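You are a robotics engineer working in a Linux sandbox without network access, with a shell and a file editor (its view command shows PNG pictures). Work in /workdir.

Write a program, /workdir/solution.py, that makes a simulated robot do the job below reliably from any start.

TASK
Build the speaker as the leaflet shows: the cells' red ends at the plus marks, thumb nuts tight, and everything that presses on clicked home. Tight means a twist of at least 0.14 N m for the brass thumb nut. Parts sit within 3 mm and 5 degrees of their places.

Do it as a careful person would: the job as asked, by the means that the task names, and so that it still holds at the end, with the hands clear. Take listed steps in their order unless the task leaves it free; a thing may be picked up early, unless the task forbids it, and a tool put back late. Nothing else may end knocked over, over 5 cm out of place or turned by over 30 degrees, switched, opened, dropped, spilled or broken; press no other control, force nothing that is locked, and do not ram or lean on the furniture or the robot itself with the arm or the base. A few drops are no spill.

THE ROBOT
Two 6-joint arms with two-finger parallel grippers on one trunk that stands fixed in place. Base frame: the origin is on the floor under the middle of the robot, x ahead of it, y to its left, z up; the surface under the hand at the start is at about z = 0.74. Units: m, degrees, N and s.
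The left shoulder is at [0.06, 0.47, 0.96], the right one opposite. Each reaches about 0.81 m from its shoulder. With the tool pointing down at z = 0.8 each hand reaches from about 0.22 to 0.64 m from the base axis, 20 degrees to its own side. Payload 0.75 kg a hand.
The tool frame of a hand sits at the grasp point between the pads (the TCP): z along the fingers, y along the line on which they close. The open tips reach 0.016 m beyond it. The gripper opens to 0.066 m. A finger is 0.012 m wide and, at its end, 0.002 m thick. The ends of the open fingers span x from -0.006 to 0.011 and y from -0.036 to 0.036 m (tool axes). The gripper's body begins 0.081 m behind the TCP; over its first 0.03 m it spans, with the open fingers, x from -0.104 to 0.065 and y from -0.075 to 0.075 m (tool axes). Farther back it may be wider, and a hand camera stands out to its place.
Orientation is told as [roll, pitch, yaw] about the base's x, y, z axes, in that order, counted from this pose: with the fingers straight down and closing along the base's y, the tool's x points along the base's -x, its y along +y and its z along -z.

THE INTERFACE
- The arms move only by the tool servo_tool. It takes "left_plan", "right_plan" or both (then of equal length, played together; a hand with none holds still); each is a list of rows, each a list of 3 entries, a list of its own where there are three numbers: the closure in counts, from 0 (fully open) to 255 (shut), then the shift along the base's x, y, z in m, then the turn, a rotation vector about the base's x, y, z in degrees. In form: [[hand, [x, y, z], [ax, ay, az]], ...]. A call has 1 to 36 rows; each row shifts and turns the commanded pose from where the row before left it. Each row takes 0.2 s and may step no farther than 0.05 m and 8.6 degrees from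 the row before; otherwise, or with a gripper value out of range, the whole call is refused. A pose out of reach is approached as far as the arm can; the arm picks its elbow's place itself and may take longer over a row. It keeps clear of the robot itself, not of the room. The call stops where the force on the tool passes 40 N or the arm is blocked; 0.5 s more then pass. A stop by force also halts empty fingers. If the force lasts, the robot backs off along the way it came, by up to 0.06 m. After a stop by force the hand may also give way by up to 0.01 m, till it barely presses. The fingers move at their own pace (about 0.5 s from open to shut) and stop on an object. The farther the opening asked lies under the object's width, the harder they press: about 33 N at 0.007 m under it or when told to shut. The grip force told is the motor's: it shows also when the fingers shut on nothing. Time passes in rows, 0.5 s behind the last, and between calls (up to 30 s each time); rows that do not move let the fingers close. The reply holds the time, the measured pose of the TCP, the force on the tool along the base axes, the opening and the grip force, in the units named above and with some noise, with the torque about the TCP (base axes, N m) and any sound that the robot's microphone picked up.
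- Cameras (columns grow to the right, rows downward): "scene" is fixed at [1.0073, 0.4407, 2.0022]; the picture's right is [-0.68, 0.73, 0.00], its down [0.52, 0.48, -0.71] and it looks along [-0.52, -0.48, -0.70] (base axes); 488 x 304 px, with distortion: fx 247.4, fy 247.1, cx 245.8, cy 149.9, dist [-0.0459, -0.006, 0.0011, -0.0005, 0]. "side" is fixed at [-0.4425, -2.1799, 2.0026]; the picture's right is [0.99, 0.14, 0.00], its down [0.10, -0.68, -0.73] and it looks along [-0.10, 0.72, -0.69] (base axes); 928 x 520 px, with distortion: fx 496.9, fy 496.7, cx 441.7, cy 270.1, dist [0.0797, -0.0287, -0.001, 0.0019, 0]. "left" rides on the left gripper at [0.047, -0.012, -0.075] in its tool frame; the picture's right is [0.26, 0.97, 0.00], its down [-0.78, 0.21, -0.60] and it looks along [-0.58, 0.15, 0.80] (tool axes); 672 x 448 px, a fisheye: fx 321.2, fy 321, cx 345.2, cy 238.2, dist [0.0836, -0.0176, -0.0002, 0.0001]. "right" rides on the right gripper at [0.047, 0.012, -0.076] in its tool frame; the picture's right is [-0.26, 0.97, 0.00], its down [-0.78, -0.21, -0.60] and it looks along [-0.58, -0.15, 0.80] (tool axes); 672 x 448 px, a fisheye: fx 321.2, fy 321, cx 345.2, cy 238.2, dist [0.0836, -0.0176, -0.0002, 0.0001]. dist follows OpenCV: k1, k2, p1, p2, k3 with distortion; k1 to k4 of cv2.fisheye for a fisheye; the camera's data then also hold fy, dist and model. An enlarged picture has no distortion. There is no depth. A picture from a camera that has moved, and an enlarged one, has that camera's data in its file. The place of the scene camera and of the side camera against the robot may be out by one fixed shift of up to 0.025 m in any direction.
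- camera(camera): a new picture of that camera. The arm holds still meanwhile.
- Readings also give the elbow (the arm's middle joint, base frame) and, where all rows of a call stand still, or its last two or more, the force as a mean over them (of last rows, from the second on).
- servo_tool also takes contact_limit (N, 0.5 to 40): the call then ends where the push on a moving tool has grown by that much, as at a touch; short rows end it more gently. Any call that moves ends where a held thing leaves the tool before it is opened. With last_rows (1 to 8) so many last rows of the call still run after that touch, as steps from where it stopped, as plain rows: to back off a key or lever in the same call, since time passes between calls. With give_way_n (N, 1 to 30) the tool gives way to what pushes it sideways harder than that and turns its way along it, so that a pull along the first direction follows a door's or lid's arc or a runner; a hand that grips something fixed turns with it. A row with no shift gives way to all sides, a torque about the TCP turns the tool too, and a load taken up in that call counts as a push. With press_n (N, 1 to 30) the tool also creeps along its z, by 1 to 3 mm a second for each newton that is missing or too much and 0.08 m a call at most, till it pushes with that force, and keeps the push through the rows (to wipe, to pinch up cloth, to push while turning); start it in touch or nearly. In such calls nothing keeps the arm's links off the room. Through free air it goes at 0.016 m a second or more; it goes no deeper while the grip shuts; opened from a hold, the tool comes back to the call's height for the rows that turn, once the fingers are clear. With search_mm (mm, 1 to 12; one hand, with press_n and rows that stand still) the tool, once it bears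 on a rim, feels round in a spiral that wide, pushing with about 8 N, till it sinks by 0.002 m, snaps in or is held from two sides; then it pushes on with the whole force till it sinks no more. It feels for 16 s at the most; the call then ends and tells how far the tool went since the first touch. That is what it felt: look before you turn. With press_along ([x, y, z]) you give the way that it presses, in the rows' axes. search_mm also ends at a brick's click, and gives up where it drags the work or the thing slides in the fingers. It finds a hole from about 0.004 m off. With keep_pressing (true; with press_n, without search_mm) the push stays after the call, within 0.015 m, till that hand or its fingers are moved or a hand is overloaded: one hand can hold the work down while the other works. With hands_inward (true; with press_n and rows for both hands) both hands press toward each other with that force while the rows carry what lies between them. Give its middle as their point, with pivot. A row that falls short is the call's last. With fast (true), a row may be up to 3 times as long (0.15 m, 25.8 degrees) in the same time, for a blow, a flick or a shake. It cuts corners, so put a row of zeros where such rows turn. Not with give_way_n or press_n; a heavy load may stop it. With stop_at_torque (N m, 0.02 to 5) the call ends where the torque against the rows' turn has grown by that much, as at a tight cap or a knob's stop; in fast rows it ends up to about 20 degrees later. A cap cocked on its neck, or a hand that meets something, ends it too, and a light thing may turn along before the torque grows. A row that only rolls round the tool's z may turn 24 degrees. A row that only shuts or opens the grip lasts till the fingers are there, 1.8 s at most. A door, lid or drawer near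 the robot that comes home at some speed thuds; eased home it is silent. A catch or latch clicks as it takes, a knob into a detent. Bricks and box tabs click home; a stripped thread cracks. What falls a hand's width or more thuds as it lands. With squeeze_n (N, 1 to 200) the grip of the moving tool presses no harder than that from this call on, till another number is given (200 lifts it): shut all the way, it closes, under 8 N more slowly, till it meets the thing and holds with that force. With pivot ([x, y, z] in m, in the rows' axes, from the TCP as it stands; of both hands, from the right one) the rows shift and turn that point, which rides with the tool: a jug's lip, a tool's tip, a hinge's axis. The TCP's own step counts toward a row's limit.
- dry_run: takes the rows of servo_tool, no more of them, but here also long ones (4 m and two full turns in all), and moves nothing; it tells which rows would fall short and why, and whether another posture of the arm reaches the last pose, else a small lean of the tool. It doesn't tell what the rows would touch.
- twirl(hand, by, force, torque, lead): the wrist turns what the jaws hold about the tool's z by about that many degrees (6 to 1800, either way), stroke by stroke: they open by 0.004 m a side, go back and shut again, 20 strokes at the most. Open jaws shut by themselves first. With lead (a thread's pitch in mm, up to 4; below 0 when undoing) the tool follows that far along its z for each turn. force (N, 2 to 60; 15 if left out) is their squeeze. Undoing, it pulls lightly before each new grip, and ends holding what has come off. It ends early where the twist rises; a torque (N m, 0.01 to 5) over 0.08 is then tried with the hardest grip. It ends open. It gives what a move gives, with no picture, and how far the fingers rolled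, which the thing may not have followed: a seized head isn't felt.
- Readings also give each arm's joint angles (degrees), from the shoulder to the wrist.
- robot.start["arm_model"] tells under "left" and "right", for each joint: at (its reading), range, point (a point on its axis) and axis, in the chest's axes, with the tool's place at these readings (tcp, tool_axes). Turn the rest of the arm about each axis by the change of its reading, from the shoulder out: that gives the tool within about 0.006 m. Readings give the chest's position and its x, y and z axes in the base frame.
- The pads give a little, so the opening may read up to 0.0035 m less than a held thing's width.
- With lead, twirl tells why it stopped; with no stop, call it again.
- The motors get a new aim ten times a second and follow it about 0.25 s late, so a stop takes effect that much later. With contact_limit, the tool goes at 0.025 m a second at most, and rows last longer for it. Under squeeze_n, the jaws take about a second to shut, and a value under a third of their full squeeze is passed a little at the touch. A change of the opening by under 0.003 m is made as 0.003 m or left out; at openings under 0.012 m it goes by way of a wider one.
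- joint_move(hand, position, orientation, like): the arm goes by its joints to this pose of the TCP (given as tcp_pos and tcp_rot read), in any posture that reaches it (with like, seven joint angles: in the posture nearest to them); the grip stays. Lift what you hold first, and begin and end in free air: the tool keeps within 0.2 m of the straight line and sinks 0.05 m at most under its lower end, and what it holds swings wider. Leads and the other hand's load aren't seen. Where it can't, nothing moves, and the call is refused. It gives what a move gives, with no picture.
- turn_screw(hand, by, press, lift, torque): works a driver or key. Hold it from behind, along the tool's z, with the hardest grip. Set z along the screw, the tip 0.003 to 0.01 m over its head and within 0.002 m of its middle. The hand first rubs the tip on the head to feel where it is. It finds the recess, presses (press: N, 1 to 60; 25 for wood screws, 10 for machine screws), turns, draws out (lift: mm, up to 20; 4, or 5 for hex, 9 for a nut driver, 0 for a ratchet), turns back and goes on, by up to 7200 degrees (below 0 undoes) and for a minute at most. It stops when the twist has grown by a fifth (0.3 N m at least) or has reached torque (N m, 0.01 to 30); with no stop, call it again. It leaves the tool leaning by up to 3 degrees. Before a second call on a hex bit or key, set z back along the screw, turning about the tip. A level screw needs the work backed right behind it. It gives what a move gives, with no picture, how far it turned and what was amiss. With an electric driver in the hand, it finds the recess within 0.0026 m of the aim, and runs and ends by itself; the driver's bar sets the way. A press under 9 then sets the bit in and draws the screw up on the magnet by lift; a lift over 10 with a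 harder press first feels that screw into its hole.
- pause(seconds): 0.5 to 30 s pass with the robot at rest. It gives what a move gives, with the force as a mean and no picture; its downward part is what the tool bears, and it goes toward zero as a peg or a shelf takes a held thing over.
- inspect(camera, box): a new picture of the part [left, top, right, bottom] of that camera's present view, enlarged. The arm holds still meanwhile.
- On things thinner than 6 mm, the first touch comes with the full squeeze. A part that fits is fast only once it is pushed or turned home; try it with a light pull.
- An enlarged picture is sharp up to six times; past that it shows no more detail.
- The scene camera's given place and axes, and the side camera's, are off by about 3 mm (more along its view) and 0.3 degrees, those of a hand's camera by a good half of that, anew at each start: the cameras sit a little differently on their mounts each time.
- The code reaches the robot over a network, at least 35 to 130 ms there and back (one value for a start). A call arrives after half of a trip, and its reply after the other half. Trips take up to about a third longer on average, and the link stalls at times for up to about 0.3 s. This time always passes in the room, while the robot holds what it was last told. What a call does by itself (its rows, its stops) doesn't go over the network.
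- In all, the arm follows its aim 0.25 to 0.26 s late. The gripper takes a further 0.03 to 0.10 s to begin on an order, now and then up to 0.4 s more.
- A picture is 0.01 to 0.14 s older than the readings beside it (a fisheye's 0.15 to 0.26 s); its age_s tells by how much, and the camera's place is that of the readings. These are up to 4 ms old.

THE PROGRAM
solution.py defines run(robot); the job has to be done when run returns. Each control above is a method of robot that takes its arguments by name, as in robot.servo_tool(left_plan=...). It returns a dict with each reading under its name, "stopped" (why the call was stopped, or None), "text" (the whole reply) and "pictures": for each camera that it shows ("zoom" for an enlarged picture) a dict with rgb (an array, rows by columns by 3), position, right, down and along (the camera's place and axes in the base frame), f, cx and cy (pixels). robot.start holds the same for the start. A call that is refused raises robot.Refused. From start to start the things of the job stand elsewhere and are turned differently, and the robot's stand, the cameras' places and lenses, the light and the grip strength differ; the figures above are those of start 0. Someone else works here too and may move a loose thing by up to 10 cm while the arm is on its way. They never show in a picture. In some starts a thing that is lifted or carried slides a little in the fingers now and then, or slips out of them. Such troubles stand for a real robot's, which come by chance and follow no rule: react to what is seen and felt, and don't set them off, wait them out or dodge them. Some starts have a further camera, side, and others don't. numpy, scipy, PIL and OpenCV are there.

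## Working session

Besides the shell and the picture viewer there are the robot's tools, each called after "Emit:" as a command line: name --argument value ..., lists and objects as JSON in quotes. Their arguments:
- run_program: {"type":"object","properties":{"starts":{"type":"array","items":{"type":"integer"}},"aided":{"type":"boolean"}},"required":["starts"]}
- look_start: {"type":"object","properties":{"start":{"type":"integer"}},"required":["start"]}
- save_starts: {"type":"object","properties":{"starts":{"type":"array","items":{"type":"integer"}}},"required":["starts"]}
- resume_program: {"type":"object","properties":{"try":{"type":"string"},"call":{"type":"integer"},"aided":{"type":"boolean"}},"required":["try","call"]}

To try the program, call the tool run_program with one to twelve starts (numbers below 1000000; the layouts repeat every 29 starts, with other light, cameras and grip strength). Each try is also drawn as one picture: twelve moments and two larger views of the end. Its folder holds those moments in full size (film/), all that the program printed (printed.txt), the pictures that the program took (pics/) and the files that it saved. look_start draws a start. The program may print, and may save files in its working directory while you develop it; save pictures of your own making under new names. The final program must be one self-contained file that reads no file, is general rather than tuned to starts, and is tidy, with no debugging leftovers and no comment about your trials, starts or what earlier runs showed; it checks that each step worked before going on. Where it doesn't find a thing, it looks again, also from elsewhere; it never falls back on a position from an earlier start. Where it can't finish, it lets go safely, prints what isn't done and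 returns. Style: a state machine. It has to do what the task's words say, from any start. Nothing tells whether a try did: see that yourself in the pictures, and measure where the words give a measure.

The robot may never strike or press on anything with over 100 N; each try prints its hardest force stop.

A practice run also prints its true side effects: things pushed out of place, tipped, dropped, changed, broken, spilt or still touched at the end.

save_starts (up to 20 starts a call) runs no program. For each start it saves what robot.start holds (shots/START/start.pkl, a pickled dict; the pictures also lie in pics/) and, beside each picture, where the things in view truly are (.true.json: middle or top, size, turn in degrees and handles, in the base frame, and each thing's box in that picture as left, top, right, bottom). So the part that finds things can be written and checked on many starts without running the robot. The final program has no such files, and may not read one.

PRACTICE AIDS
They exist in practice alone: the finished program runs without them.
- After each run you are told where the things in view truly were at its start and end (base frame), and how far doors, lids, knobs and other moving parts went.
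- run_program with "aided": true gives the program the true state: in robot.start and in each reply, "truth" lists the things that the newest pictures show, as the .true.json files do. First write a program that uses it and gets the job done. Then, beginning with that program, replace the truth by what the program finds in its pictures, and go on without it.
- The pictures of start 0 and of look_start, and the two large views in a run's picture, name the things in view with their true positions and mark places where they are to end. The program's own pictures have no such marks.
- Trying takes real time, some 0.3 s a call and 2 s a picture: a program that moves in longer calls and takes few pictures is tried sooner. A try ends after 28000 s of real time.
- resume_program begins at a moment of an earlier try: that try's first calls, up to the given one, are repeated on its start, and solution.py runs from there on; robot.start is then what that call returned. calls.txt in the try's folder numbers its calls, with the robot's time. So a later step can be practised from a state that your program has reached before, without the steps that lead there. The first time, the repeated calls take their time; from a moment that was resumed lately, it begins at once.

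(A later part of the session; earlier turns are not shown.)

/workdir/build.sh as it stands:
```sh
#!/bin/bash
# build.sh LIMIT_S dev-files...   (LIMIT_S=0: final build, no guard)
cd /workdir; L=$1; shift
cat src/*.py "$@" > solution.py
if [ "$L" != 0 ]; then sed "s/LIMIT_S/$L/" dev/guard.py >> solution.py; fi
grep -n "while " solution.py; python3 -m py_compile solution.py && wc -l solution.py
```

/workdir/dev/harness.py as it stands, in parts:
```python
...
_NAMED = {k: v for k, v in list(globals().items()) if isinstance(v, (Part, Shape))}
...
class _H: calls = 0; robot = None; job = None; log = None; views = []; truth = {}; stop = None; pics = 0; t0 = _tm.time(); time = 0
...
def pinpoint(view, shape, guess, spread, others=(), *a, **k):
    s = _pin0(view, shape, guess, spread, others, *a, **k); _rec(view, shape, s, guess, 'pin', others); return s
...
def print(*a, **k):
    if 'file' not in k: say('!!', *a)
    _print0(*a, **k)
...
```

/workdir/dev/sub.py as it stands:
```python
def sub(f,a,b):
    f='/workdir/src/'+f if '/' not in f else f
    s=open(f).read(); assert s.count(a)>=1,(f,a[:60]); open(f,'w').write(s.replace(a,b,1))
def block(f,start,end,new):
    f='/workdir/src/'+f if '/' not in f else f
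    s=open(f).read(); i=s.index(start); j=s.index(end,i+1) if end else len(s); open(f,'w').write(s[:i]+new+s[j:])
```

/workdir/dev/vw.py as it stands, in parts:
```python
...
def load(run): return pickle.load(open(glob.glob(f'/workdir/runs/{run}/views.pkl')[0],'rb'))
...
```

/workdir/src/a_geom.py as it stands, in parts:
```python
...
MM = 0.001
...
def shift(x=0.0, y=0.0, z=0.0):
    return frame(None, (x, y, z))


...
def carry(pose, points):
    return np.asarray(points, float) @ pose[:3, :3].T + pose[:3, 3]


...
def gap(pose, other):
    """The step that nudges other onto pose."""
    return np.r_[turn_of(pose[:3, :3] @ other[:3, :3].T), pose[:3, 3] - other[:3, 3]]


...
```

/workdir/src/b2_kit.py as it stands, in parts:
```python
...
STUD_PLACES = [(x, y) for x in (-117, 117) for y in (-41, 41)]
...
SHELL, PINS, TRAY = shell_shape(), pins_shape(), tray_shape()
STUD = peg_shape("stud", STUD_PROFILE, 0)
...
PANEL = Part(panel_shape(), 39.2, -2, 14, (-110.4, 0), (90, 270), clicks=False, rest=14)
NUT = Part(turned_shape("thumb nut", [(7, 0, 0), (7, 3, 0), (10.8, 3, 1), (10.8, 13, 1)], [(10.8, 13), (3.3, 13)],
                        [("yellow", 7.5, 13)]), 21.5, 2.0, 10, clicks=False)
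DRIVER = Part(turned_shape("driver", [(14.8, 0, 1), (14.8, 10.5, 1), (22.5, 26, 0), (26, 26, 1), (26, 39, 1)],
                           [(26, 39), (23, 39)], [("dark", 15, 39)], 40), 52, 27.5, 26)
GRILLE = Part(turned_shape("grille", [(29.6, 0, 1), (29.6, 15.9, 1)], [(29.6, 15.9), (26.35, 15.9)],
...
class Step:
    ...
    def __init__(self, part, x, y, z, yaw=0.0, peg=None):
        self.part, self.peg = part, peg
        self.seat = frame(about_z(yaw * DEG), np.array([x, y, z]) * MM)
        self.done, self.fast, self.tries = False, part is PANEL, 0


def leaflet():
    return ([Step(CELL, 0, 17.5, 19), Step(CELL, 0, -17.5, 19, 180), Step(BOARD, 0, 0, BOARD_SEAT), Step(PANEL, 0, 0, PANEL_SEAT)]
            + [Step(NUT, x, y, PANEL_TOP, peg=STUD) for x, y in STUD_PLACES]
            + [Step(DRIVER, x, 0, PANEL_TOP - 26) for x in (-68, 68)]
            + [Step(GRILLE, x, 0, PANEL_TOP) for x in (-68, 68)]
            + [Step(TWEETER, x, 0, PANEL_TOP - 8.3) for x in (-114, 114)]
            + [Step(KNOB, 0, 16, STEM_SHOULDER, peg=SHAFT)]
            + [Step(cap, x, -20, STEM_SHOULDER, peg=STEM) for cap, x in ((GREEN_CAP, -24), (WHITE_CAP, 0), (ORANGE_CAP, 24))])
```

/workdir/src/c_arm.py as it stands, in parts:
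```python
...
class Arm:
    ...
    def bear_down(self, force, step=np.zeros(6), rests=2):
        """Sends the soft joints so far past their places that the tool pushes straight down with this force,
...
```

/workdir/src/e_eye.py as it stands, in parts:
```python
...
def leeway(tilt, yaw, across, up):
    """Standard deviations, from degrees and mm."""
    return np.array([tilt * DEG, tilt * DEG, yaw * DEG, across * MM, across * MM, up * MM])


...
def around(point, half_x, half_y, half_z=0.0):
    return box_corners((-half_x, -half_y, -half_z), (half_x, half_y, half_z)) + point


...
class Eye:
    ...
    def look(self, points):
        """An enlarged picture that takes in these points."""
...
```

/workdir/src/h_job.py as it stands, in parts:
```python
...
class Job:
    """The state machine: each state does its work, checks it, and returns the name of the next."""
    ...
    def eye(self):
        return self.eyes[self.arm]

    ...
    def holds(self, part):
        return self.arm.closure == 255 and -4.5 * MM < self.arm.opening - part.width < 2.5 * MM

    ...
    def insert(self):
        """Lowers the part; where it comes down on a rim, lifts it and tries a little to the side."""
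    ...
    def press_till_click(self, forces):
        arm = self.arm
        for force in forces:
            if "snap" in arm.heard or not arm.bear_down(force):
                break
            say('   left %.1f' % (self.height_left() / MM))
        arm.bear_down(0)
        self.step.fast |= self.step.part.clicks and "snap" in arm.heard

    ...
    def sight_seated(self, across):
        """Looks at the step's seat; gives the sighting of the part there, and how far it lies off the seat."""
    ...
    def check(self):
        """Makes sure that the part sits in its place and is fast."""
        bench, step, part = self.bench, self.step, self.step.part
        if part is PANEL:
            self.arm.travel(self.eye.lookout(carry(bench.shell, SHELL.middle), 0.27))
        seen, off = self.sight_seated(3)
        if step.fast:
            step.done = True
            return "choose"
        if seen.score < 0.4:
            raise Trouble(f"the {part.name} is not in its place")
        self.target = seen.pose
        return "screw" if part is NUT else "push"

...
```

View /workdir/runs/028_start19/film.png

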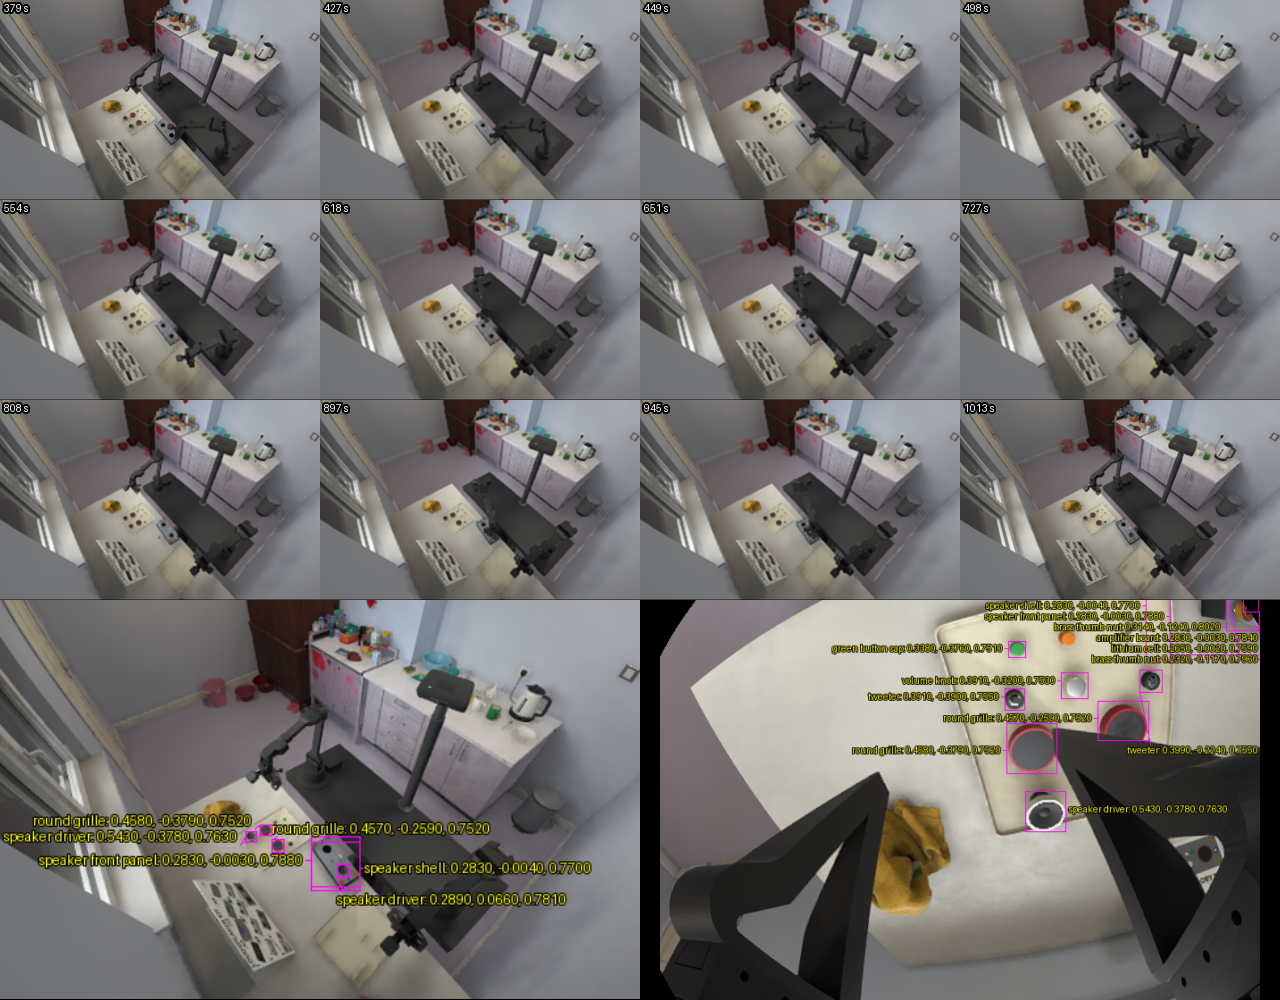

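View /workdir/runs/004_start0/pics/013_zoom.png

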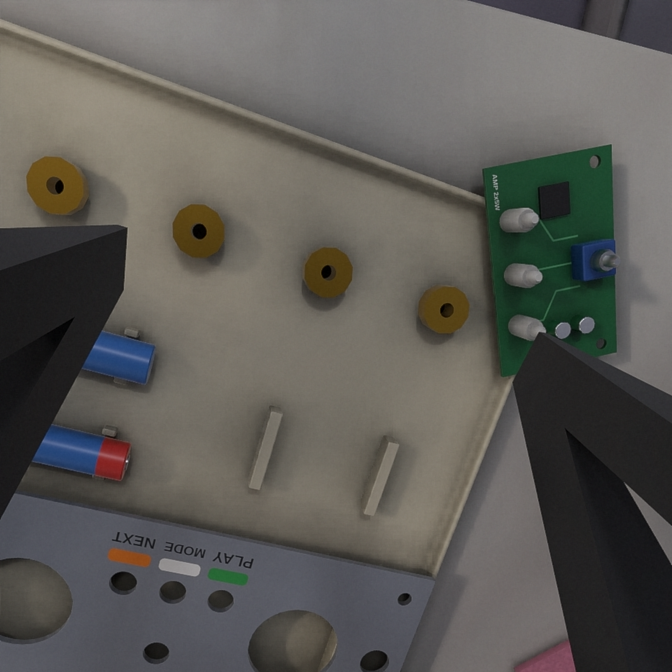

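View /workdir/runs/004_start0/pics/003_zoom.png

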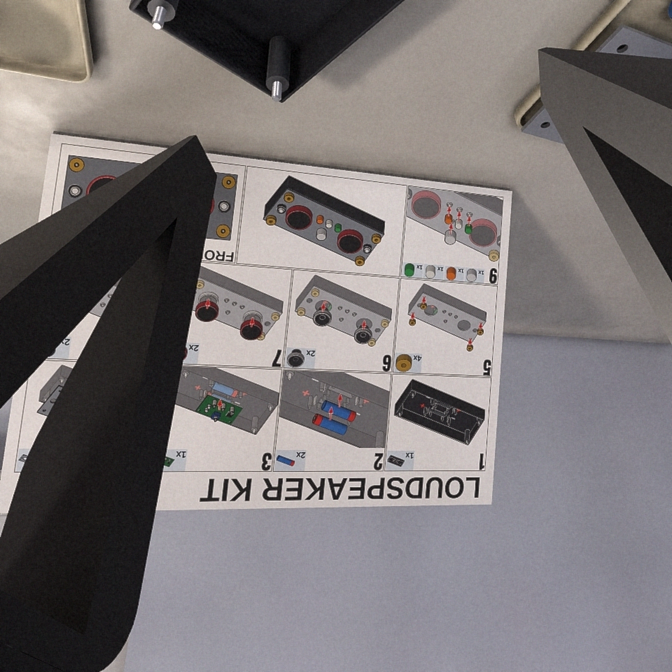

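```bash
cd /workdir
python3 - <<'E'
import sys; sys.path.insert(0,'dev')
from sub import *
sub('b2_kit.py','''(22.5, 26, 0), (26, 26, 1), (26, 39, 1)],
                           [(26, 39), (23, 39)], [("dark", 15, 39)], 40), 52, 27.5, 26)''','''(22.8, 27.8, 0), (26, 27.8, 1), (26, 39, 1)],
                           [(26, 39), (23, 39)], [("dark", 15, 39)], 40), 52, 30, 27.8, clicks=False)''')
sub('b2_kit.py','PANEL_TOP - 26)','PANEL_TOP - 27.8)')
sub('b2_kit.py','self.done, self.fast, self.tries = False, part is PANEL, 0','self.done, self.fast, self.tries = False, part in (PANEL, DRIVER), 0')
sub('h_job.py','''            if "snap" in arm.heard or not arm.bear_down(force):''','''            if "snap" in arm.heard or (arm.load and not self.holds(arm.load)) or not arm.bear_down(force):''')
sub('h_job.py','''        seen, off = self.sight_seated(3)
        if step.fast:
''','''        seen, off = self.sight_seated(3)
        if part is PANEL:
            view = self.eye.look(around(carry(bench.shell, SHELL.middle), 0.08, 0.15))
            for place in STUD_PLACES:
                pinpoint(view, STUD, seen.pose @ shift(*np.multiply(place, MM), 4 * MM), leeway(0.2, 0.1, 0.6, 0.5), good=0.0)
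        if step.fast:
''')
E
cat > dev/_stop.py <<'E'

_H.stop=lambda j: j.troubles>10
MOST_TRIES=3
_choose0=Job.choose
def _choose(self):
    for s in self.bench.steps:
        if not s.done and (s.part is NUT or s.tries>=MOST_TRIES and self.bench.closed):
            s.done=True
            if s.part is not NUT: print('SKIPPED', s.part.name)
            continue
        if not s.done: break
    return _choose0(self)
Job.choose=_choose
_push0=Job.push
def _push(self):
    r=_push0(self)
    return 'choose' if r=='finish' else r
Job.push=_push
E
timeout 200 python3 - <<'E'
import sys; sys.path.insert(0,'/workdir/dev')
from vw import *
V=load('028_start19')
for i in (44,45,46,47,48):
    r=V[i]; v=view(r)
    for f in r['fits']:
        if f['shape']=='DRIVER.shape':
            s=pinpoint(v,DRIVER.shape,f['pose'],leeway(1,1,1,2),[(_NAMED[n],p) for n,p in f['others']]); print(i,round(f['score'],2),round(s.score,2),gap(s.pose,f['pose'])[3:]/MM)
E
./build.sh 2700 dev/harness.py dev/_stop.py
```

```text
44 0.93 0.94 [ 0.14 -0.13 -0.06]
45 0.84 0.96 [-0.06 -0.03  0.03]
46 0.82 0.91 [-0.12 -0.14  0.09]
47 0.92 0.9 [ 0.16  0.06 -0.1 ]
48 0.9 0.87 [ 0.18  0.05 -0.12]
1970 solution.py
```

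Emit:
run_program --starts '[0,1,2,3,5,6,8,11,13,16,22,25]'

```text
start 0: the program ran to its end; ended at 508 s after 345 calls; force stops 1, the hardest at 40 N; side effects: none; picture: runs/029_start0/film.png
truly, at the start (base frame, m): speaker shell middle [0.507, -0.133, 0.77], turned 150.0 degrees; amplifier board middle [0.421, 0.341, 0.765], turned 20.0 degrees; speaker front panel middle [0.623, 0.181, 0.76], turned -98.0 degrees; speaker driver middle [0.641, -0.358, 0.763], turned -92.0 degrees; speaker driver middle [0.637, -0.478, 0.763], turned -92.0 degrees; lithium cell middle [0.537, 0.124, 0.753], turned -98.0 degrees; lithium cell middle [0.489, 0.131, 0.753], turned -98.0 degrees; brass thumb nut middle [0.449, 0.293, 0.75], turned 82.0 degrees; brass thumb nut middle [0.441, 0.235, 0.75], turned 82.0 degrees; brass thumb nut middle [0.433, 0.178, 0.75], turned 82.0 degrees; brass thumb nut middle [0.425, 0.12, 0.75], turned 82.0 degrees; round grille middle [0.556, -0.355, 0.752], turned 88.0 degrees; tweeter middle [0.468, -0.361, 0.755], turned 117.0 degrees; round grille middle [0.552, -0.475, 0.752], turned 88.0 degrees; tweeter middle [0.485, -0.483, 0.755], turned 88.0 degrees; volume knob middle [0.487, -0.413, 0.753], turned 88.0 degrees
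truly, at the end (base frame, m): speaker shell middle [0.378, -0.055, 0.77], turned -92.0 degrees; amplifier board middle [0.378, -0.055, 0.784], turned -92.0 degrees; speaker front panel middle [0.622, 0.183, 0.76], turned -98.0 degrees; speaker driver middle [0.641, -0.358, 0.763], turned -92.0 degrees; speaker driver middle [0.637, -0.478, 0.763], turned -92.0 degrees; lithium cell middle [0.396, -0.056, 0.76], turned -92.0 degrees; brass thumb nut middle [0.448, 0.295, 0.75], turned 82.0 degrees; brass thumb nut middle [0.44, 0.238, 0.75], turned 82.0 degrees; brass thumb nut middle [0.432, 0.181, 0.75], turned 82.0 degrees; round grille middle [0.556, -0.355, 0.752], turned 88.0 degrees; tweeter middle [0.468, -0.361, 0.755], turned 117.0 degrees; round grille middle [0.552, -0.475, 0.752], turned 88.0 degrees; tweeter middle [0.485, -0.483, 0.755], turned 88.0 degrees; volume knob middle [0.487, -0.413, 0.753], turned 88.0 degrees; green button cap middle [0.433, -0.466, 0.751], turned 88.0 degrees; white button cap middle [0.465, -0.305, 0.751], turned 79.0 degrees
check: the amplifier board is not in its place
Not done: amplifier board, front panel, thumb nut, thumb nut, thumb nut, thumb nut, driver, driver, grille, grille, tweeter, tweeter, volume knob, green cap, white cap, orange cap
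calls 345 pics 76 sim 508 real 609

start 1: the program ran to its end; ended at 355 s after 246 calls; force stops 2, the hardest at 40 N; side effects: none; picture: runs/029_start1/film.png
truly, at the start (base frame, m): speaker shell middle [0.516, -0.007, 0.77], turned -175.0 degrees; amplifier board middle [0.43, 0.38, 0.77], turned -130.0 degrees; speaker front panel middle [0.603, 0.314, 0.76], turned -95.0 degrees; speaker driver middle [0.624, -0.245, 0.763], turned -87.0 degrees; speaker driver middle [0.63, -0.365, 0.763], turned -87.0 degrees; lithium cell middle [0.519, 0.253, 0.753], turned -95.0 degrees; lithium cell middle [0.472, 0.257, 0.753], turned -95.0 degrees; brass thumb nut middle [0.423, 0.417, 0.75], turned 85.0 degrees; brass thumb nut middle [0.413, 0.301, 0.75], turned 85.0 degrees; brass thumb nut middle [0.408, 0.243, 0.75], turned 85.0 degrees; round grille middle [0.539, -0.249, 0.752], turned 93.0 degrees; tweeter middle [0.431, -0.224, 0.755], turned -82.0 degrees; round grille middle [0.545, -0.369, 0.752], turned 93.0 degrees; tweeter middle [0.479, -0.383, 0.755], turned 93.0 degrees; volume knob middle [0.475, -0.313, 0.753], turned 93.0 degrees; green button cap middle [0.425, -0.37, 0.751], turned 93.0 degrees
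truly, at the end (base frame, m): speaker shell middle [0.384, 0.0, 0.77], turned -92.0 degrees; amplifier board middle [0.384, 0.001, 0.784], turned -92.0 degrees; speaker front panel middle [0.601, 0.314, 0.76], turned -95.0 degrees; speaker driver middle [0.624, -0.245, 0.763], turned -87.0 degrees; speaker driver middle [0.63, -0.365, 0.763], turned -87.0 degrees; lithium cell middle [0.366, 0.001, 0.759], turned -92.0 degrees; lithium cell middle [0.401, 0.0, 0.76], turned -92.0 degrees; brass thumb nut middle [0.421, 0.418, 0.75], turned 84.0 degrees; brass thumb nut middle [0.411, 0.302, 0.75], turned 85.0 degrees; brass thumb nut middle [0.406, 0.244, 0.75], turned 85.0 degrees; round grille middle [0.539, -0.249, 0.752], turned 93.0 degrees; tweeter middle [0.431, -0.224, 0.755], turned -82.0 degrees; round grille middle [0.545, -0.369, 0.752], turned 93.0 degrees; tweeter middle [0.479, -0.383, 0.755], turned 93.0 degrees; volume knob middle [0.475, -0.313, 0.753], turned 93.0 degrees; green button cap middle [0.425, -0.37, 0.751], turned 93.0 degrees
Not done: amplifier board, front panel, thumb nut, thumb nut, thumb nut, thumb nut, driver, driver, grille, grille, tweeter, tweeter, volume knob, green cap, white cap, orange cap
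calls 246 pics 48 sim 355 real 478

start 2: the program ran to its end; ended at 371 s after 268 calls; force stops 1, the hardest at 42 N; side effects: none; picture: runs/029_start2/film.png
truly, at the start (base frame, m): speaker shell middle [0.371, -0.114, 0.77], turned 89.0 degrees; amplifier board middle [0.31, 0.345, 0.768], turned 3.0 degrees; speaker front panel middle [0.45, 0.229, 0.76], turned -89.0 degrees; speaker driver middle [0.481, -0.365, 0.763], turned -92.0 degrees; speaker driver middle [0.477, -0.485, 0.763], turned -92.0 degrees; lithium cell middle [0.373, 0.16, 0.753], turned -89.0 degrees; lithium cell middle [0.325, 0.16, 0.753], turned -89.0 degrees; round grille middle [0.396, -0.363, 0.752], turned 88.0 degrees; tweeter middle [0.293, -0.317, 0.755], turned -60.0 degrees; round grille middle [0.392, -0.483, 0.752], turned 88.0 degrees; tweeter middle [0.325, -0.491, 0.755], turned 88.0 degrees; volume knob middle [0.327, -0.421, 0.753], turned 88.0 degrees; green button cap middle [0.273, -0.474, 0.751], turned 88.0 degrees; white button cap middle [0.326, -0.384, 0.751], turned 147.0 degrees; orange button cap middle [0.274, -0.419, 0.751], turned 88.0 degrees; pink towel middle [0.56, 0.531, 0.757], its own corners [[0.584, 0.545, 0.743], [0.489, 0.617, 0.744], [0.503, 0.39, 0.743], [0.693, 0.463, 0.745]], 43% lying open
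truly, at the end (base frame, m): speaker shell middle [0.281, -0.054, 0.77], turned -88.0 degrees; amplifier board middle [0.281, -0.054, 0.784], turned -88.0 degrees; speaker front panel middle [0.453, 0.23, 0.76], turned -88.0 degrees; speaker driver middle [0.481, -0.365, 0.763], turned -92.0 degrees; speaker driver middle [0.477, -0.485, 0.763], turned -92.0 degrees; lithium cell middle [0.263, -0.055, 0.759], turned -88.0 degrees; lithium cell middle [0.298, -0.053, 0.76], turned -88.0 degrees; round grille middle [0.396, -0.363, 0.752], turned 88.0 degrees; tweeter middle [0.293, -0.317, 0.755], turned -60.0 degrees; round grille middle [0.392, -0.483, 0.752], turned 88.0 degrees; tweeter middle [0.325, -0.491, 0.755], turned 88.0 degrees; volume knob middle [0.327, -0.421, 0.753], turned 88.0 degrees; green button cap middle [0.273, -0.474, 0.751], turned 88.0 degrees; white button cap middle [0.326, -0.384, 0.751], turned 147.0 degrees; orange button cap middle [0.274, -0.419, 0.751], turned 88.0 degrees; cream parts tray middle [0.379, -0.422, 0.746], turned -92.0 degrees
Not done: amplifier board, front panel, thumb nut, thumb nut, thumb nut, thumb nut, driver, driver, grille, grille, tweeter, tweeter, volume knob, green cap, white cap, orange cap
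calls 268 pics 49 sim 371 real 495

start 3: the program ran to its end; ended at 350 s after 253 calls; force stops 2, the hardest at 44 N; side effects: none; picture: runs/029_start3/film.png
truly, at the start (base frame, m): speaker shell middle [0.445, 0.05, 0.77], turned 173.0 degrees; amplifier board middle [0.43, 0.394, 0.766], turned -81.0 degrees; speaker front panel middle [0.56, 0.309, 0.76], turned -92.0 degrees; speaker driver middle [0.586, -0.271, 0.763], turned -94.0 degrees; speaker driver middle [0.578, -0.391, 0.763], turned -94.0 degrees; lithium cell middle [0.479, 0.244, 0.753], turned -92.0 degrees; lithium cell middle [0.431, 0.246, 0.753], turned -92.0 degrees; brass thumb nut middle [0.376, 0.403, 0.75], turned 88.0 degrees; brass thumb nut middle [0.373, 0.345, 0.75], turned 88.0 degrees; brass thumb nut middle [0.371, 0.287, 0.75], turned 88.0 degrees; brass thumb nut middle [0.369, 0.229, 0.75], turned 88.0 degrees; round grille middle [0.501, -0.266, 0.752], turned 86.0 degrees; tweeter middle [0.405, -0.157, 0.75], turned -7.0 degrees; round grille middle [0.493, -0.385, 0.752], turned 86.0 degrees; tweeter middle [0.425, -0.391, 0.755], turned 86.0 degrees; volume knob middle [0.43, -0.321, 0.753], turned 86.0 degrees
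truly, at the end (base frame, m): speaker shell middle [0.326, 0.001, 0.77], turned -91.0 degrees; amplifier board middle [0.326, 0.002, 0.784], turned -92.0 degrees; speaker front panel middle [0.559, 0.309, 0.76], turned -92.0 degrees; speaker driver middle [0.586, -0.271, 0.763], turned -94.0 degrees; speaker driver middle [0.578, -0.391, 0.763], turned -94.0 degrees; lithium cell middle [0.308, 0.002, 0.759], turned -92.0 degrees; lithium cell middle [0.343, 0.001, 0.759], turned -92.0 degrees; brass thumb nut middle [0.375, 0.404, 0.75], turned 88.0 degrees; brass thumb nut middle [0.373, 0.346, 0.75], turned 88.0 degrees; brass thumb nut middle [0.37, 0.288, 0.75], turned 88.0 degrees; brass thumb nut middle [0.368, 0.23, 0.75], turned 88.0 degrees; round grille middle [0.501, -0.266, 0.752], turned 86.0 degrees; tweeter middle [0.405, -0.157, 0.75], turned -7.0 degrees; round grille middle [0.493, -0.385, 0.752], turned 86.0 degrees; tweeter middle [0.425, -0.391, 0.755], turned 86.0 degrees; volume knob middle [0.43, -0.321, 0.753], turned 86.0 degrees
Not done: amplifier board, front panel, thumb nut, thumb nut, thumb nut, thumb nut, driver, driver, grille, grille, tweeter, tweeter, volume knob, green cap, white cap, orange cap
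calls 253 pics 49 sim 350 real 454

start 5: the program ran to its end; ended at 365 s after 257 calls; force stops 2, the hardest at 44 N; side effects: none; picture: runs/029_start5/film.png
truly, at the start (base frame, m): speaker shell middle [0.453, -0.132, 0.77], turned 11.0 degrees; amplifier board middle [0.362, 0.136, 0.77], turned 125.0 degrees; speaker front panel middle [0.568, 0.158, 0.76], turned -92.0 degrees; speaker driver middle [0.589, -0.357, 0.763], turned -85.0 degrees; speaker driver middle [0.599, -0.476, 0.763], turned -85.0 degrees; lithium cell middle [0.488, 0.093, 0.753], turned -92.0 degrees; lithium cell middle [0.44, 0.094, 0.753], turned -92.0 degrees; brass thumb nut middle [0.384, 0.251, 0.75], turned 88.0 degrees; brass thumb nut middle [0.382, 0.193, 0.75], turned 88.0 degrees; brass thumb nut middle [0.378, 0.077, 0.75], turned 88.0 degrees; round grille middle [0.504, -0.364, 0.752], turned 95.0 degrees; tweeter middle [0.377, -0.341, 0.755], turned 155.0 degrees; round grille middle [0.514, -0.483, 0.752], turned 95.0 degrees; tweeter middle [0.448, -0.499, 0.755], turned 95.0 degrees; volume knob middle [0.442, -0.429, 0.753], turned 95.0 degrees; green button cap middle [0.394, -0.488, 0.751], turned 95.0 degrees
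truly, at the end (base frame, m): speaker shell middle [0.333, -0.12, 0.77], turned -86.0 degrees; amplifier board middle [0.332, -0.121, 0.784], turned -86.0 degrees; speaker front panel middle [0.571, 0.159, 0.76], turned -91.0 degrees; speaker driver middle [0.589, -0.357, 0.763], turned -85.0 degrees; speaker driver middle [0.599, -0.476, 0.763], turned -85.0 degrees; lithium cell middle [0.315, -0.121, 0.759], turned -87.0 degrees; lithium cell middle [0.35, -0.119, 0.759], turned -87.0 degrees; brass thumb nut middle [0.384, 0.252, 0.75], turned 88.0 degrees; brass thumb nut middle [0.382, 0.194, 0.75], turned 88.0 degrees; brass thumb nut middle [0.377, 0.078, 0.75], turned 88.0 degrees; round grille middle [0.504, -0.364, 0.752], turned 95.0 degrees; tweeter middle [0.377, -0.341, 0.755], turned 155.0 degrees; round grille middle [0.514, -0.483, 0.752], turned 95.0 degrees; tweeter middle [0.448, -0.499, 0.755], turned 95.0 degrees; volume knob middle [0.442, -0.429, 0.753], turned 95.0 degrees; green button cap middle [0.394, -0.488, 0.751], turned 95.0 degrees
Not done: amplifier board, front panel, thumb nut, thumb nut, thumb nut, thumb nut, driver, driver, grille, grille, tweeter, tweeter, volume knob, green cap, white cap, orange cap
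calls 257 pics 51 sim 365 real 496

start 6: the program ran to its end; ended at 313 s after 217 calls; force stops 0; side effects: none; picture: runs/029_start6/film.png
truly, at the start (base frame, m): speaker shell middle [0.606, -0.089, 0.77], turned -45.0 degrees; amplifier board middle [0.453, 0.354, 0.765], turned 2.0 degrees; speaker front panel middle [0.655, 0.221, 0.76], turned -90.0 degrees; speaker driver middle [0.661, -0.324, 0.763], turned -93.0 degrees; speaker driver middle [0.655, -0.443, 0.763], turned -93.0 degrees; lithium cell middle [0.577, 0.153, 0.753], turned -90.0 degrees; lithium cell middle [0.529, 0.152, 0.753], turned -90.0 degrees; brass thumb nut middle [0.467, 0.307, 0.75], turned 90.0 degrees; brass thumb nut middle [0.467, 0.249, 0.75], turned 90.0 degrees; brass thumb nut middle [0.467, 0.191, 0.75], turned 90.0 degrees; brass thumb nut middle [0.467, 0.133, 0.75], turned 90.0 degrees; round grille middle [0.576, -0.32, 0.752], turned 87.0 degrees; tweeter middle [0.518, -0.265, 0.755], turned -83.0 degrees; round grille middle [0.57, -0.44, 0.752], turned 87.0 degrees; tweeter middle [0.503, -0.447, 0.755], turned 87.0 degrees; volume knob middle [0.506, -0.377, 0.753], turned 87.0 degrees
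truly, at the end (base frame, m): speaker shell middle [0.431, -0.058, 0.77], turned -91.0 degrees; amplifier board middle [0.452, 0.355, 0.765], turned 2.0 degrees; speaker front panel middle [0.654, 0.221, 0.76], turned -90.0 degrees; speaker driver middle [0.661, -0.324, 0.763], turned -93.0 degrees; speaker driver middle [0.655, -0.443, 0.763], turned -93.0 degrees; lithium cell middle [0.413, -0.058, 0.76], turned -92.0 degrees; lithium cell middle [0.448, -0.058, 0.759], turned -92.0 degrees; brass thumb nut middle [0.466, 0.308, 0.75], turned 90.0 degrees; brass thumb nut middle [0.465, 0.192, 0.75], turned 90.0 degrees; brass thumb nut middle [0.465, 0.134, 0.75], turned 90.0 degrees; round grille middle [0.576, -0.32, 0.752], turned 87.0 degrees; tweeter middle [0.518, -0.265, 0.755], turned -83.0 degrees; round grille middle [0.57, -0.44, 0.752], turned 87.0 degrees; tweeter middle [0.503, -0.447, 0.755], turned 87.0 degrees; volume knob middle [0.506, -0.377, 0.753], turned 87.0 degrees; green button cap middle [0.451, -0.429, 0.751], turned 87.0 degrees
choose: no hand reaches both the amplifier board and its place
choose: no hand reaches both the amplifier board and its place
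choose: no hand reaches both the amplifier board and its place
Not done: amplifier board, front panel, thumb nut, thumb nut, thumb nut, thumb nut, driver, driver, grille, grille, tweeter, tweeter, volume knob, green cap, white cap, orange cap
calls 217 pics 47 sim 313 real 380

start 8: the program ran to its end; ended at 453 s after 331 calls; force stops 2, the hardest at 44 N; side effects: none; picture: runs/029_start8/film.png
truly, at the start (base frame, m): speaker shell middle [0.474, 0.01, 0.77], turned 2.0 degrees; amplifier board middle [0.376, 0.381, 0.768], turned -15.0 degrees; speaker front panel middle [0.607, 0.341, 0.76], turned -81.0 degrees; speaker driver middle [0.646, -0.207, 0.763], turned -89.0 degrees; speaker driver middle [0.648, -0.327, 0.763], turned -89.0 degrees; lithium cell middle [0.54, 0.262, 0.753], turned -81.0 degrees; lithium cell middle [0.493, 0.255, 0.753], turned -81.0 degrees; brass thumb nut middle [0.417, 0.341, 0.75], turned 97.0 degrees; brass thumb nut middle [0.426, 0.284, 0.75], turned 99.0 degrees; brass thumb nut middle [0.434, 0.227, 0.75], turned 99.0 degrees; round grille middle [0.561, -0.208, 0.752], turned 91.0 degrees; tweeter middle [0.411, -0.147, 0.755], turned 151.0 degrees; round grille middle [0.563, -0.328, 0.752], turned 91.0 degrees; tweeter middle [0.496, -0.339, 0.755], turned 91.0 degrees; volume knob middle [0.495, -0.269, 0.753], turned 91.0 degrees; green button cap middle [0.443, -0.325, 0.751], turned 91.0 degrees
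truly, at the end (base frame, m): speaker shell middle [0.404, 0.013, 0.77], turned -86.0 degrees; amplifier board middle [0.404, 0.014, 0.784], turned -86.0 degrees; speaker front panel middle [0.609, 0.342, 0.76], turned -81.0 degrees; speaker driver middle [0.646, -0.207, 0.763], turned -89.0 degrees; speaker driver middle [0.648, -0.327, 0.763], turned -89.0 degrees; lithium cell middle [0.386, 0.012, 0.76], turned -86.0 degrees; lithium cell middle [0.421, 0.014, 0.759], turned -86.0 degrees; brass thumb nut middle [0.418, 0.341, 0.75], turned 97.0 degrees; brass thumb nut middle [0.427, 0.285, 0.75], turned 99.0 degrees; brass thumb nut middle [0.435, 0.227, 0.75], turned 99.0 degrees; round grille middle [0.561, -0.208, 0.752], turned 91.0 degrees; tweeter middle [0.411, -0.147, 0.755], turned 151.0 degrees; round grille middle [0.563, -0.328, 0.752], turned 91.0 degrees; tweeter middle [0.496, -0.339, 0.755], turned 91.0 degrees; volume knob middle [0.495, -0.269, 0.753], turned 91.0 degrees; green button cap middle [0.443, -0.325, 0.751], turned 91.0 degrees
Not done: amplifier board, front panel, thumb nut, thumb nut, thumb nut, thumb nut, driver, driver, grille, grille, tweeter, tweeter, volume knob, green cap, white cap, orange cap
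calls 331 pics 57 sim 453 real 596

start 11: the program ran to its end; ended at 342 s after 243 calls; force stops 2, the hardest at 40 N; side effects: none; picture: runs/029_start11/film.png
truly, at the start (base frame, m): speaker shell middle [0.519, -0.107, 0.77], turned -33.0 degrees; amplifier board middle [0.39, 0.354, 0.762], turned -124.0 degrees; speaker front panel middle [0.57, 0.201, 0.76], turned -89.0 degrees; speaker driver middle [0.57, -0.355, 0.763], turned -90.0 degrees; speaker driver middle [0.57, -0.475, 0.763], turned -90.0 degrees; lithium cell middle [0.493, 0.132, 0.753], turned -89.0 degrees; lithium cell middle [0.445, 0.131, 0.753], turned -89.0 degrees; brass thumb nut middle [0.381, 0.285, 0.75], turned 91.0 degrees; brass thumb nut middle [0.382, 0.227, 0.75], turned 91.0 degrees; brass thumb nut middle [0.384, 0.111, 0.75], turned 91.0 degrees; round grille middle [0.485, -0.355, 0.752], turned 90.0 degrees; tweeter middle [0.34, -0.323, 0.755], turned 134.0 degrees; round grille middle [0.485, -0.475, 0.752], turned 90.0 degrees; tweeter middle [0.418, -0.485, 0.755], turned 90.0 degrees; volume knob middle [0.418, -0.415, 0.753], turned 90.0 degrees; green button cap middle [0.365, -0.47, 0.751], turned 90.0 degrees
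truly, at the end (base frame, m): speaker shell middle [0.331, -0.083, 0.77], turned -90.0 degrees; amplifier board middle [0.331, -0.083, 0.784], turned -90.0 degrees; speaker front panel middle [0.57, 0.201, 0.76], turned -89.0 degrees; speaker driver middle [0.57, -0.355, 0.763], turned -90.0 degrees; speaker driver middle [0.57, -0.475, 0.763], turned -90.0 degrees; lithium cell middle [0.314, -0.083, 0.759], turned -91.0 degrees; lithium cell middle [0.349, -0.083, 0.759], turned -91.0 degrees; brass thumb nut middle [0.381, 0.286, 0.75], turned 91.0 degrees; brass thumb nut middle [0.381, 0.228, 0.75], turned 91.0 degrees; brass thumb nut middle [0.383, 0.112, 0.75], turned 91.0 degrees; round grille middle [0.485, -0.355, 0.752], turned 90.0 degrees; tweeter middle [0.34, -0.323, 0.755], turned 134.0 degrees; round grille middle [0.485, -0.475, 0.752], turned 90.0 degrees; tweeter middle [0.418, -0.485, 0.755], turned 90.0 degrees; volume knob middle [0.418, -0.415, 0.753], turned 90.0 degrees; green button cap middle [0.365, -0.47, 0.751], turned 90.0 degrees
Not done: amplifier board, front panel, thumb nut, thumb nut, thumb nut, thumb nut, driver, driver, grille, grille, tweeter, tweeter, volume knob, green cap, white cap, orange cap
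calls 243 pics 48 sim 342 real 449

start 13: the program ran to its end; ended at 360 s after 247 calls; force stops 2, the hardest at 40 N; side effects: none; picture: runs/029_start13/film.png
truly, at the start (base frame, m): speaker shell middle [0.54, -0.096, 0.77], turned 120.0 degrees; amplifier board middle [0.478, 0.287, 0.767], turned 103.0 degrees; speaker front panel middle [0.599, 0.206, 0.76], turned -98.0 degrees; speaker driver middle [0.611, -0.363, 0.763], turned -89.0 degrees; speaker driver middle [0.614, -0.483, 0.763], turned -89.0 degrees; lithium cell middle [0.513, 0.149, 0.753], turned -98.0 degrees; lithium cell middle [0.465, 0.156, 0.753], turned -98.0 degrees; brass thumb nut middle [0.425, 0.318, 0.75], turned 82.0 degrees; brass thumb nut middle [0.417, 0.26, 0.75], turned 82.0 degrees; brass thumb nut middle [0.409, 0.203, 0.75], turned 82.0 degrees; brass thumb nut middle [0.402, 0.145, 0.75], turned 82.0 degrees; round grille middle [0.526, -0.365, 0.752], turned 91.0 degrees; tweeter middle [0.466, -0.324, 0.755], turned 72.0 degrees; round grille middle [0.529, -0.485, 0.752], turned 91.0 degrees; tweeter middle [0.462, -0.496, 0.755], turned 91.0 degrees; volume knob middle [0.46, -0.426, 0.753], turned 91.0 degrees
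truly, at the end (base frame, m): speaker shell middle [0.381, -0.045, 0.77], turned -91.0 degrees; amplifier board middle [0.38, -0.045, 0.784], turned -91.0 degrees; speaker front panel middle [0.599, 0.206, 0.76], turned -98.0 degrees; speaker driver middle [0.611, -0.363, 0.763], turned -89.0 degrees; speaker driver middle [0.614, -0.483, 0.763], turned -89.0 degrees; lithium cell middle [0.363, -0.045, 0.76], turned -91.0 degrees; lithium cell middle [0.398, -0.045, 0.76], turned -91.0 degrees; brass thumb nut middle [0.424, 0.318, 0.75], turned 82.0 degrees; brass thumb nut middle [0.416, 0.261, 0.75], turned 82.0 degrees; brass thumb nut middle [0.408, 0.203, 0.75], turned 82.0 degrees; brass thumb nut middle [0.401, 0.146, 0.75], turned 82.0 degrees; round grille middle [0.526, -0.365, 0.752], turned 91.0 degrees; tweeter middle [0.466, -0.324, 0.755], turned 72.0 degrees; round grille middle [0.529, -0.485, 0.752], turned 91.0 degrees; tweeter middle [0.462, -0.496, 0.755], turned 91.0 degrees; volume knob middle [0.46, -0.426, 0.753], turned 91.0 degrees
Not done: amplifier board, front panel, thumb nut, thumb nut, thumb nut, thumb nut, driver, driver, grille, grille, tweeter, tweeter, volume knob, green cap, white cap, orange cap
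calls 247 pics 49 sim 360 real 467

start 16: the program ran to its end; ended at 334 s after 230 calls; force stops 0; side effects: none; picture: runs/029_start16/film.png
truly, at the start (base frame, m): speaker shell middle [0.467, -0.058, 0.77], turned 158.0 degrees; amplifier board middle [0.302, 0.269, 0.768], turned 125.0 degrees; speaker front panel middle [0.524, 0.26, 0.76], turned -85.0 degrees; speaker driver middle [0.524, -0.342, 0.763], turned -98.0 degrees; speaker driver middle [0.507, -0.461, 0.763], turned -98.0 degrees; lithium cell middle [0.452, 0.186, 0.753], turned -85.0 degrees; lithium cell middle [0.404, 0.182, 0.753], turned -85.0 degrees; brass thumb nut middle [0.33, 0.332, 0.75], turned 95.0 degrees; brass thumb nut middle [0.334, 0.274, 0.751], turned 95.0 degrees; brass thumb nut middle [0.339, 0.216, 0.75], turned 95.0 degrees; brass thumb nut middle [0.344, 0.159, 0.75], turned 95.0 degrees; round grille middle [0.44, -0.33, 0.752], turned 82.0 degrees; tweeter middle [0.416, -0.222, 0.75], turned -7.0 degrees; round grille middle [0.423, -0.449, 0.752], turned 82.0 degrees; tweeter middle [0.355, -0.449, 0.755], turned 82.0 degrees; volume knob middle [0.365, -0.38, 0.753], turned 82.0 degrees
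truly, at the end (base frame, m): speaker shell middle [0.285, -0.027, 0.77], turned -91.0 degrees; amplifier board middle [0.285, -0.027, 0.784], turned -91.0 degrees; speaker front panel middle [0.523, 0.26, 0.76], turned -86.0 degrees; speaker driver middle [0.524, -0.342, 0.763], turned -98.0 degrees; speaker driver middle [0.507, -0.461, 0.763], turned -98.0 degrees; lithium cell middle [0.267, -0.027, 0.759], turned -91.0 degrees; lithium cell middle [0.302, -0.028, 0.759], turned -91.0 degrees; brass thumb nut middle [0.329, 0.333, 0.75], turned 94.0 degrees; brass thumb nut middle [0.333, 0.275, 0.75], turned 94.0 degrees; brass thumb nut middle [0.337, 0.217, 0.75], turned 94.0 degrees; brass thumb nut middle [0.342, 0.159, 0.75], turned 94.0 degrees; round grille middle [0.44, -0.33, 0.752], turned 82.0 degrees; tweeter middle [0.416, -0.222, 0.75], turned -7.0 degrees; round grille middle [0.423, -0.449, 0.752], turned 82.0 degrees; tweeter middle [0.355, -0.449, 0.755], turned 82.0 degrees; volume knob middle [0.365, -0.38, 0.753], turned 82.0 degrees
place: the left arm was stopped: stopped in row 1 (left hand): the held thing left the tool; the commanded pose is now the measured one
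Not done: amplifier board, front panel, thumb nut, thumb nut, thumb nut, thumb nut, driver, driver, grille, grille, tweeter, tweeter, volume knob, green cap, white cap, orange cap
calls 230 pics 50 sim 334 real 419

start 22: the program ran to its end; ended at 352 s after 249 calls; force stops 2, the hardest at 42 N; side effects: none; picture: runs/029_start22/film.png
truly, at the start (base frame, m): speaker shell middle [0.522, 0.02, 0.77], turned -11.0 degrees; amplifier board middle [0.315, 0.247, 0.765], turned -73.0 degrees; speaker front panel middle [0.559, 0.328, 0.76], turned -90.0 degrees; speaker driver middle [0.595, -0.27, 0.763], turned -92.0 degrees; speaker driver middle [0.59, -0.39, 0.763], turned -92.0 degrees; lithium cell middle [0.481, 0.26, 0.753], turned -90.0 degrees; lithium cell middle [0.433, 0.26, 0.753], turned -90.0 degrees; brass thumb nut middle [0.371, 0.416, 0.75], turned 90.0 degrees; brass thumb nut middle [0.371, 0.358, 0.75], turned 90.0 degrees; brass thumb nut middle [0.371, 0.3, 0.75], turned 90.0 degrees; brass thumb nut middle [0.371, 0.242, 0.75], turned 90.0 degrees; round grille middle [0.51, -0.267, 0.752], turned 88.0 degrees; tweeter middle [0.419, -0.218, 0.755], turned 124.0 degrees; round grille middle [0.505, -0.387, 0.752], turned 88.0 degrees; tweeter middle [0.438, -0.394, 0.755], turned 88.0 degrees; volume knob middle [0.441, -0.324, 0.753], turned 88.0 degrees
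truly, at the end (base frame, m): speaker shell middle [0.327, -0.008, 0.77], turned -90.0 degrees; amplifier board middle [0.327, -0.008, 0.784], turned -90.0 degrees; speaker front panel middle [0.559, 0.328, 0.76], turned -90.0 degrees; speaker driver middle [0.595, -0.27, 0.763], turned -92.0 degrees; speaker driver middle [0.59, -0.39, 0.763], turned -92.0 degrees; lithium cell middle [0.31, -0.009, 0.76], turned -90.0 degrees; lithium cell middle [0.345, -0.008, 0.76], turned -90.0 degrees; brass thumb nut middle [0.371, 0.416, 0.75], turned 90.0 degrees; brass thumb nut middle [0.371, 0.358, 0.75], turned 90.0 degrees; brass thumb nut middle [0.371, 0.3, 0.75], turned 90.0 degrees; brass thumb nut middle [0.37, 0.242, 0.75], turned 90.0 degrees; round grille middle [0.51, -0.267, 0.752], turned 88.0 degrees; tweeter middle [0.419, -0.218, 0.755], turned 124.0 degrees; round grille middle [0.505, -0.387, 0.752], turned 88.0 degrees; tweeter middle [0.438, -0.394, 0.755], turned 88.0 degrees; volume knob middle [0.441, -0.324, 0.753], turned 88.0 degrees
Not done: amplifier board, front panel, thumb nut, thumb nut, thumb nut, thumb nut, driver, driver, grille, grille, tweeter, tweeter, volume knob, green cap, white cap, orange cap
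calls 249 pics 50 sim 352 real 457

start 25: the program ran to its end; ended at 349 s after 239 calls; force stops 2, the hardest at 40 N; side effects: none; picture: runs/029_start25/film.png
truly, at the start (base frame, m): speaker shell middle [0.41, -0.098, 0.77], turned -29.0 degrees; amplifier board middle [0.34, 0.355, 0.765], turned 73.0 degrees; speaker front panel middle [0.5, 0.187, 0.76], turned -101.0 degrees; speaker driver middle [0.53, -0.323, 0.763], turned -91.0 degrees; speaker driver middle [0.528, -0.443, 0.763], turned -91.0 degrees; lithium cell middle [0.41, 0.135, 0.753], turned -101.0 degrees; lithium cell middle [0.363, 0.144, 0.753], turned -101.0 degrees; brass thumb nut middle [0.332, 0.308, 0.75], turned 79.0 degrees; brass thumb nut middle [0.321, 0.251, 0.75], turned 79.0 degrees; brass thumb nut middle [0.309, 0.194, 0.75], turned 79.0 degrees; brass thumb nut middle [0.298, 0.138, 0.75], turned 79.0 degrees; round grille middle [0.445, -0.321, 0.752], turned 89.0 degrees; tweeter middle [0.334, -0.264, 0.755], turned -172.0 degrees; round grille middle [0.443, -0.441, 0.752], turned 89.0 degrees; tweeter middle [0.375, -0.449, 0.755], turned 89.0 degrees; volume knob middle [0.377, -0.379, 0.753], turned 89.0 degrees
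truly, at the end (base frame, m): speaker shell middle [0.288, -0.062, 0.77], turned -89.0 degrees; amplifier board middle [0.288, -0.062, 0.784], turned -89.0 degrees; speaker front panel middle [0.499, 0.187, 0.76], turned -101.0 degrees; speaker driver middle [0.53, -0.323, 0.763], turned -91.0 degrees; speaker driver middle [0.528, -0.443, 0.763], turned -91.0 degrees; lithium cell middle [0.27, -0.063, 0.76], turned -89.0 degrees; lithium cell middle [0.305, -0.062, 0.76], turned -89.0 degrees; brass thumb nut middle [0.331, 0.309, 0.75], turned 79.0 degrees; brass thumb nut middle [0.32, 0.252, 0.75], turned 79.0 degrees; brass thumb nut middle [0.309, 0.195, 0.75], turned 79.0 degrees; brass thumb nut middle [0.298, 0.138, 0.75], turned 79.0 degrees; round grille middle [0.445, -0.321, 0.752], turned 89.0 degrees; tweeter middle [0.334, -0.264, 0.755], turned -172.0 degrees; round grille middle [0.443, -0.441, 0.752], turned 89.0 degrees; tweeter middle [0.375, -0.449, 0.755], turned 89.0 degrees; volume knob middle [0.377, -0.379, 0.753], turned 89.0 degrees
Not done: amplifier board, front panel, thumb nut, thumb nut, thumb nut, thumb nut, driver, driver, grille, grille, tweeter, tweeter, volume knob, green cap, white cap, orange cap
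calls 239 pics 48 sim 349 real 463
```

```bash
cd /workdir; for d in runs/029_*; do echo "== $d"; grep "^!!" $d/log.txt | cut -c1-200; done
```

```text
== runs/029_start0
!! check: the amplifier board is not in its place
!! Not done: amplifier board, front panel, thumb nut, thumb nut, thumb nut, thumb nut, driver, driver, grille, grille, tweeter, tweeter, volume knob, green cap, white cap, orange cap
!! calls 345 pics 76 sim 508 real 609
== runs/029_start1
!! Not done: amplifier board, front panel, thumb nut, thumb nut, thumb nut, thumb nut, driver, driver, grille, grille, tweeter, tweeter, volume knob, green cap, white cap, orange cap
!! calls 246 pics 48 sim 355 real 478
== runs/029_start11
!! Not done: amplifier board, front panel, thumb nut, thumb nut, thumb nut, thumb nut, driver, driver, grille, grille, tweeter, tweeter, volume knob, green cap, white cap, orange cap
!! calls 243 pics 48 sim 342 real 449
== runs/029_start13
!! Not done: amplifier board, front panel, thumb nut, thumb nut, thumb nut, thumb nut, driver, driver, grille, grille, tweeter, tweeter, volume knob, green cap, white cap, orange cap
!! calls 247 pics 49 sim 360 real 467
== runs/029_start16
!! place: the left arm was stopped: stopped in row 1 (left hand): the held thing left the tool; the commanded pose is now the measured one
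!! Not done: amplifier board, front panel, thumb nut, thumb nut, thumb nut, thumb nut, driver, driver, grille, grille, tweeter, tweeter, volume knob, green cap, white cap, orange cap
!! calls 230 pics 50 sim 334 real 419
== runs/029_start2
!! Not done: amplifier board, front panel, thumb nut, thumb nut, thumb nut, thumb nut, driver, driver, grille, grille, tweeter, tweeter, volume knob, green cap, white cap, orange cap
!! calls 268 pics 49 sim 371 real 495
== runs/029_start22
!! Not done: amplifier board, front panel, thumb nut, thumb nut, thumb nut, thumb nut, driver, driver, grille, grille, tweeter, tweeter, volume knob, green cap, white cap, orange cap
!! calls 249 pics 50 sim 352 real 457
== runs/029_start25
!! Not done: amplifier board, front panel, thumb nut, thumb nut, thumb nut, thumb nut, driver, driver, grille, grille, tweeter, tweeter, volume knob, green cap, white cap, orange cap
!! calls 239 pics 48 sim 349 real 463
== runs/029_start3
!! Not done: amplifier board, front panel, thumb nut, thumb nut, thumb nut, thumb nut, driver, driver, grille, grille, tweeter, tweeter, volume knob, green cap, white cap, orange cap
!! calls 253 pics 49 sim 350 real 454
== runs/029_start5
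!! Not done: amplifier board, front panel, thumb nut, thumb nut, thumb nut, thumb nut, driver, driver, grille, grille, tweeter, tweeter, volume knob, green cap, white cap, orange cap
!! calls 257 pics 51 sim 365 real 496
== runs/029_start6
!! choose: no hand reaches both the amplifier board and its place
!! choose: no hand reaches both the amplifier board and its place
!! choose: no hand reaches both the amplifier board and its place
!! Not done: amplifier board, front panel, thumb nut, thumb nut, thumb nut, thumb nut, driver, driver, grille, grille, tweeter, tweeter, volume knob, green cap, white cap, orange cap
!! calls 217 pics 47 sim 313 real 380
== runs/029_start8
!! Not done: amplifier board, front panel, thumb nut, thumb nut, thumb nut, thumb nut, driver, driver, grille, grille, tweeter, tweeter, volume knob, green cap, white cap, orange cap
!! calls 331 pics 57 sim 453 real 596
```

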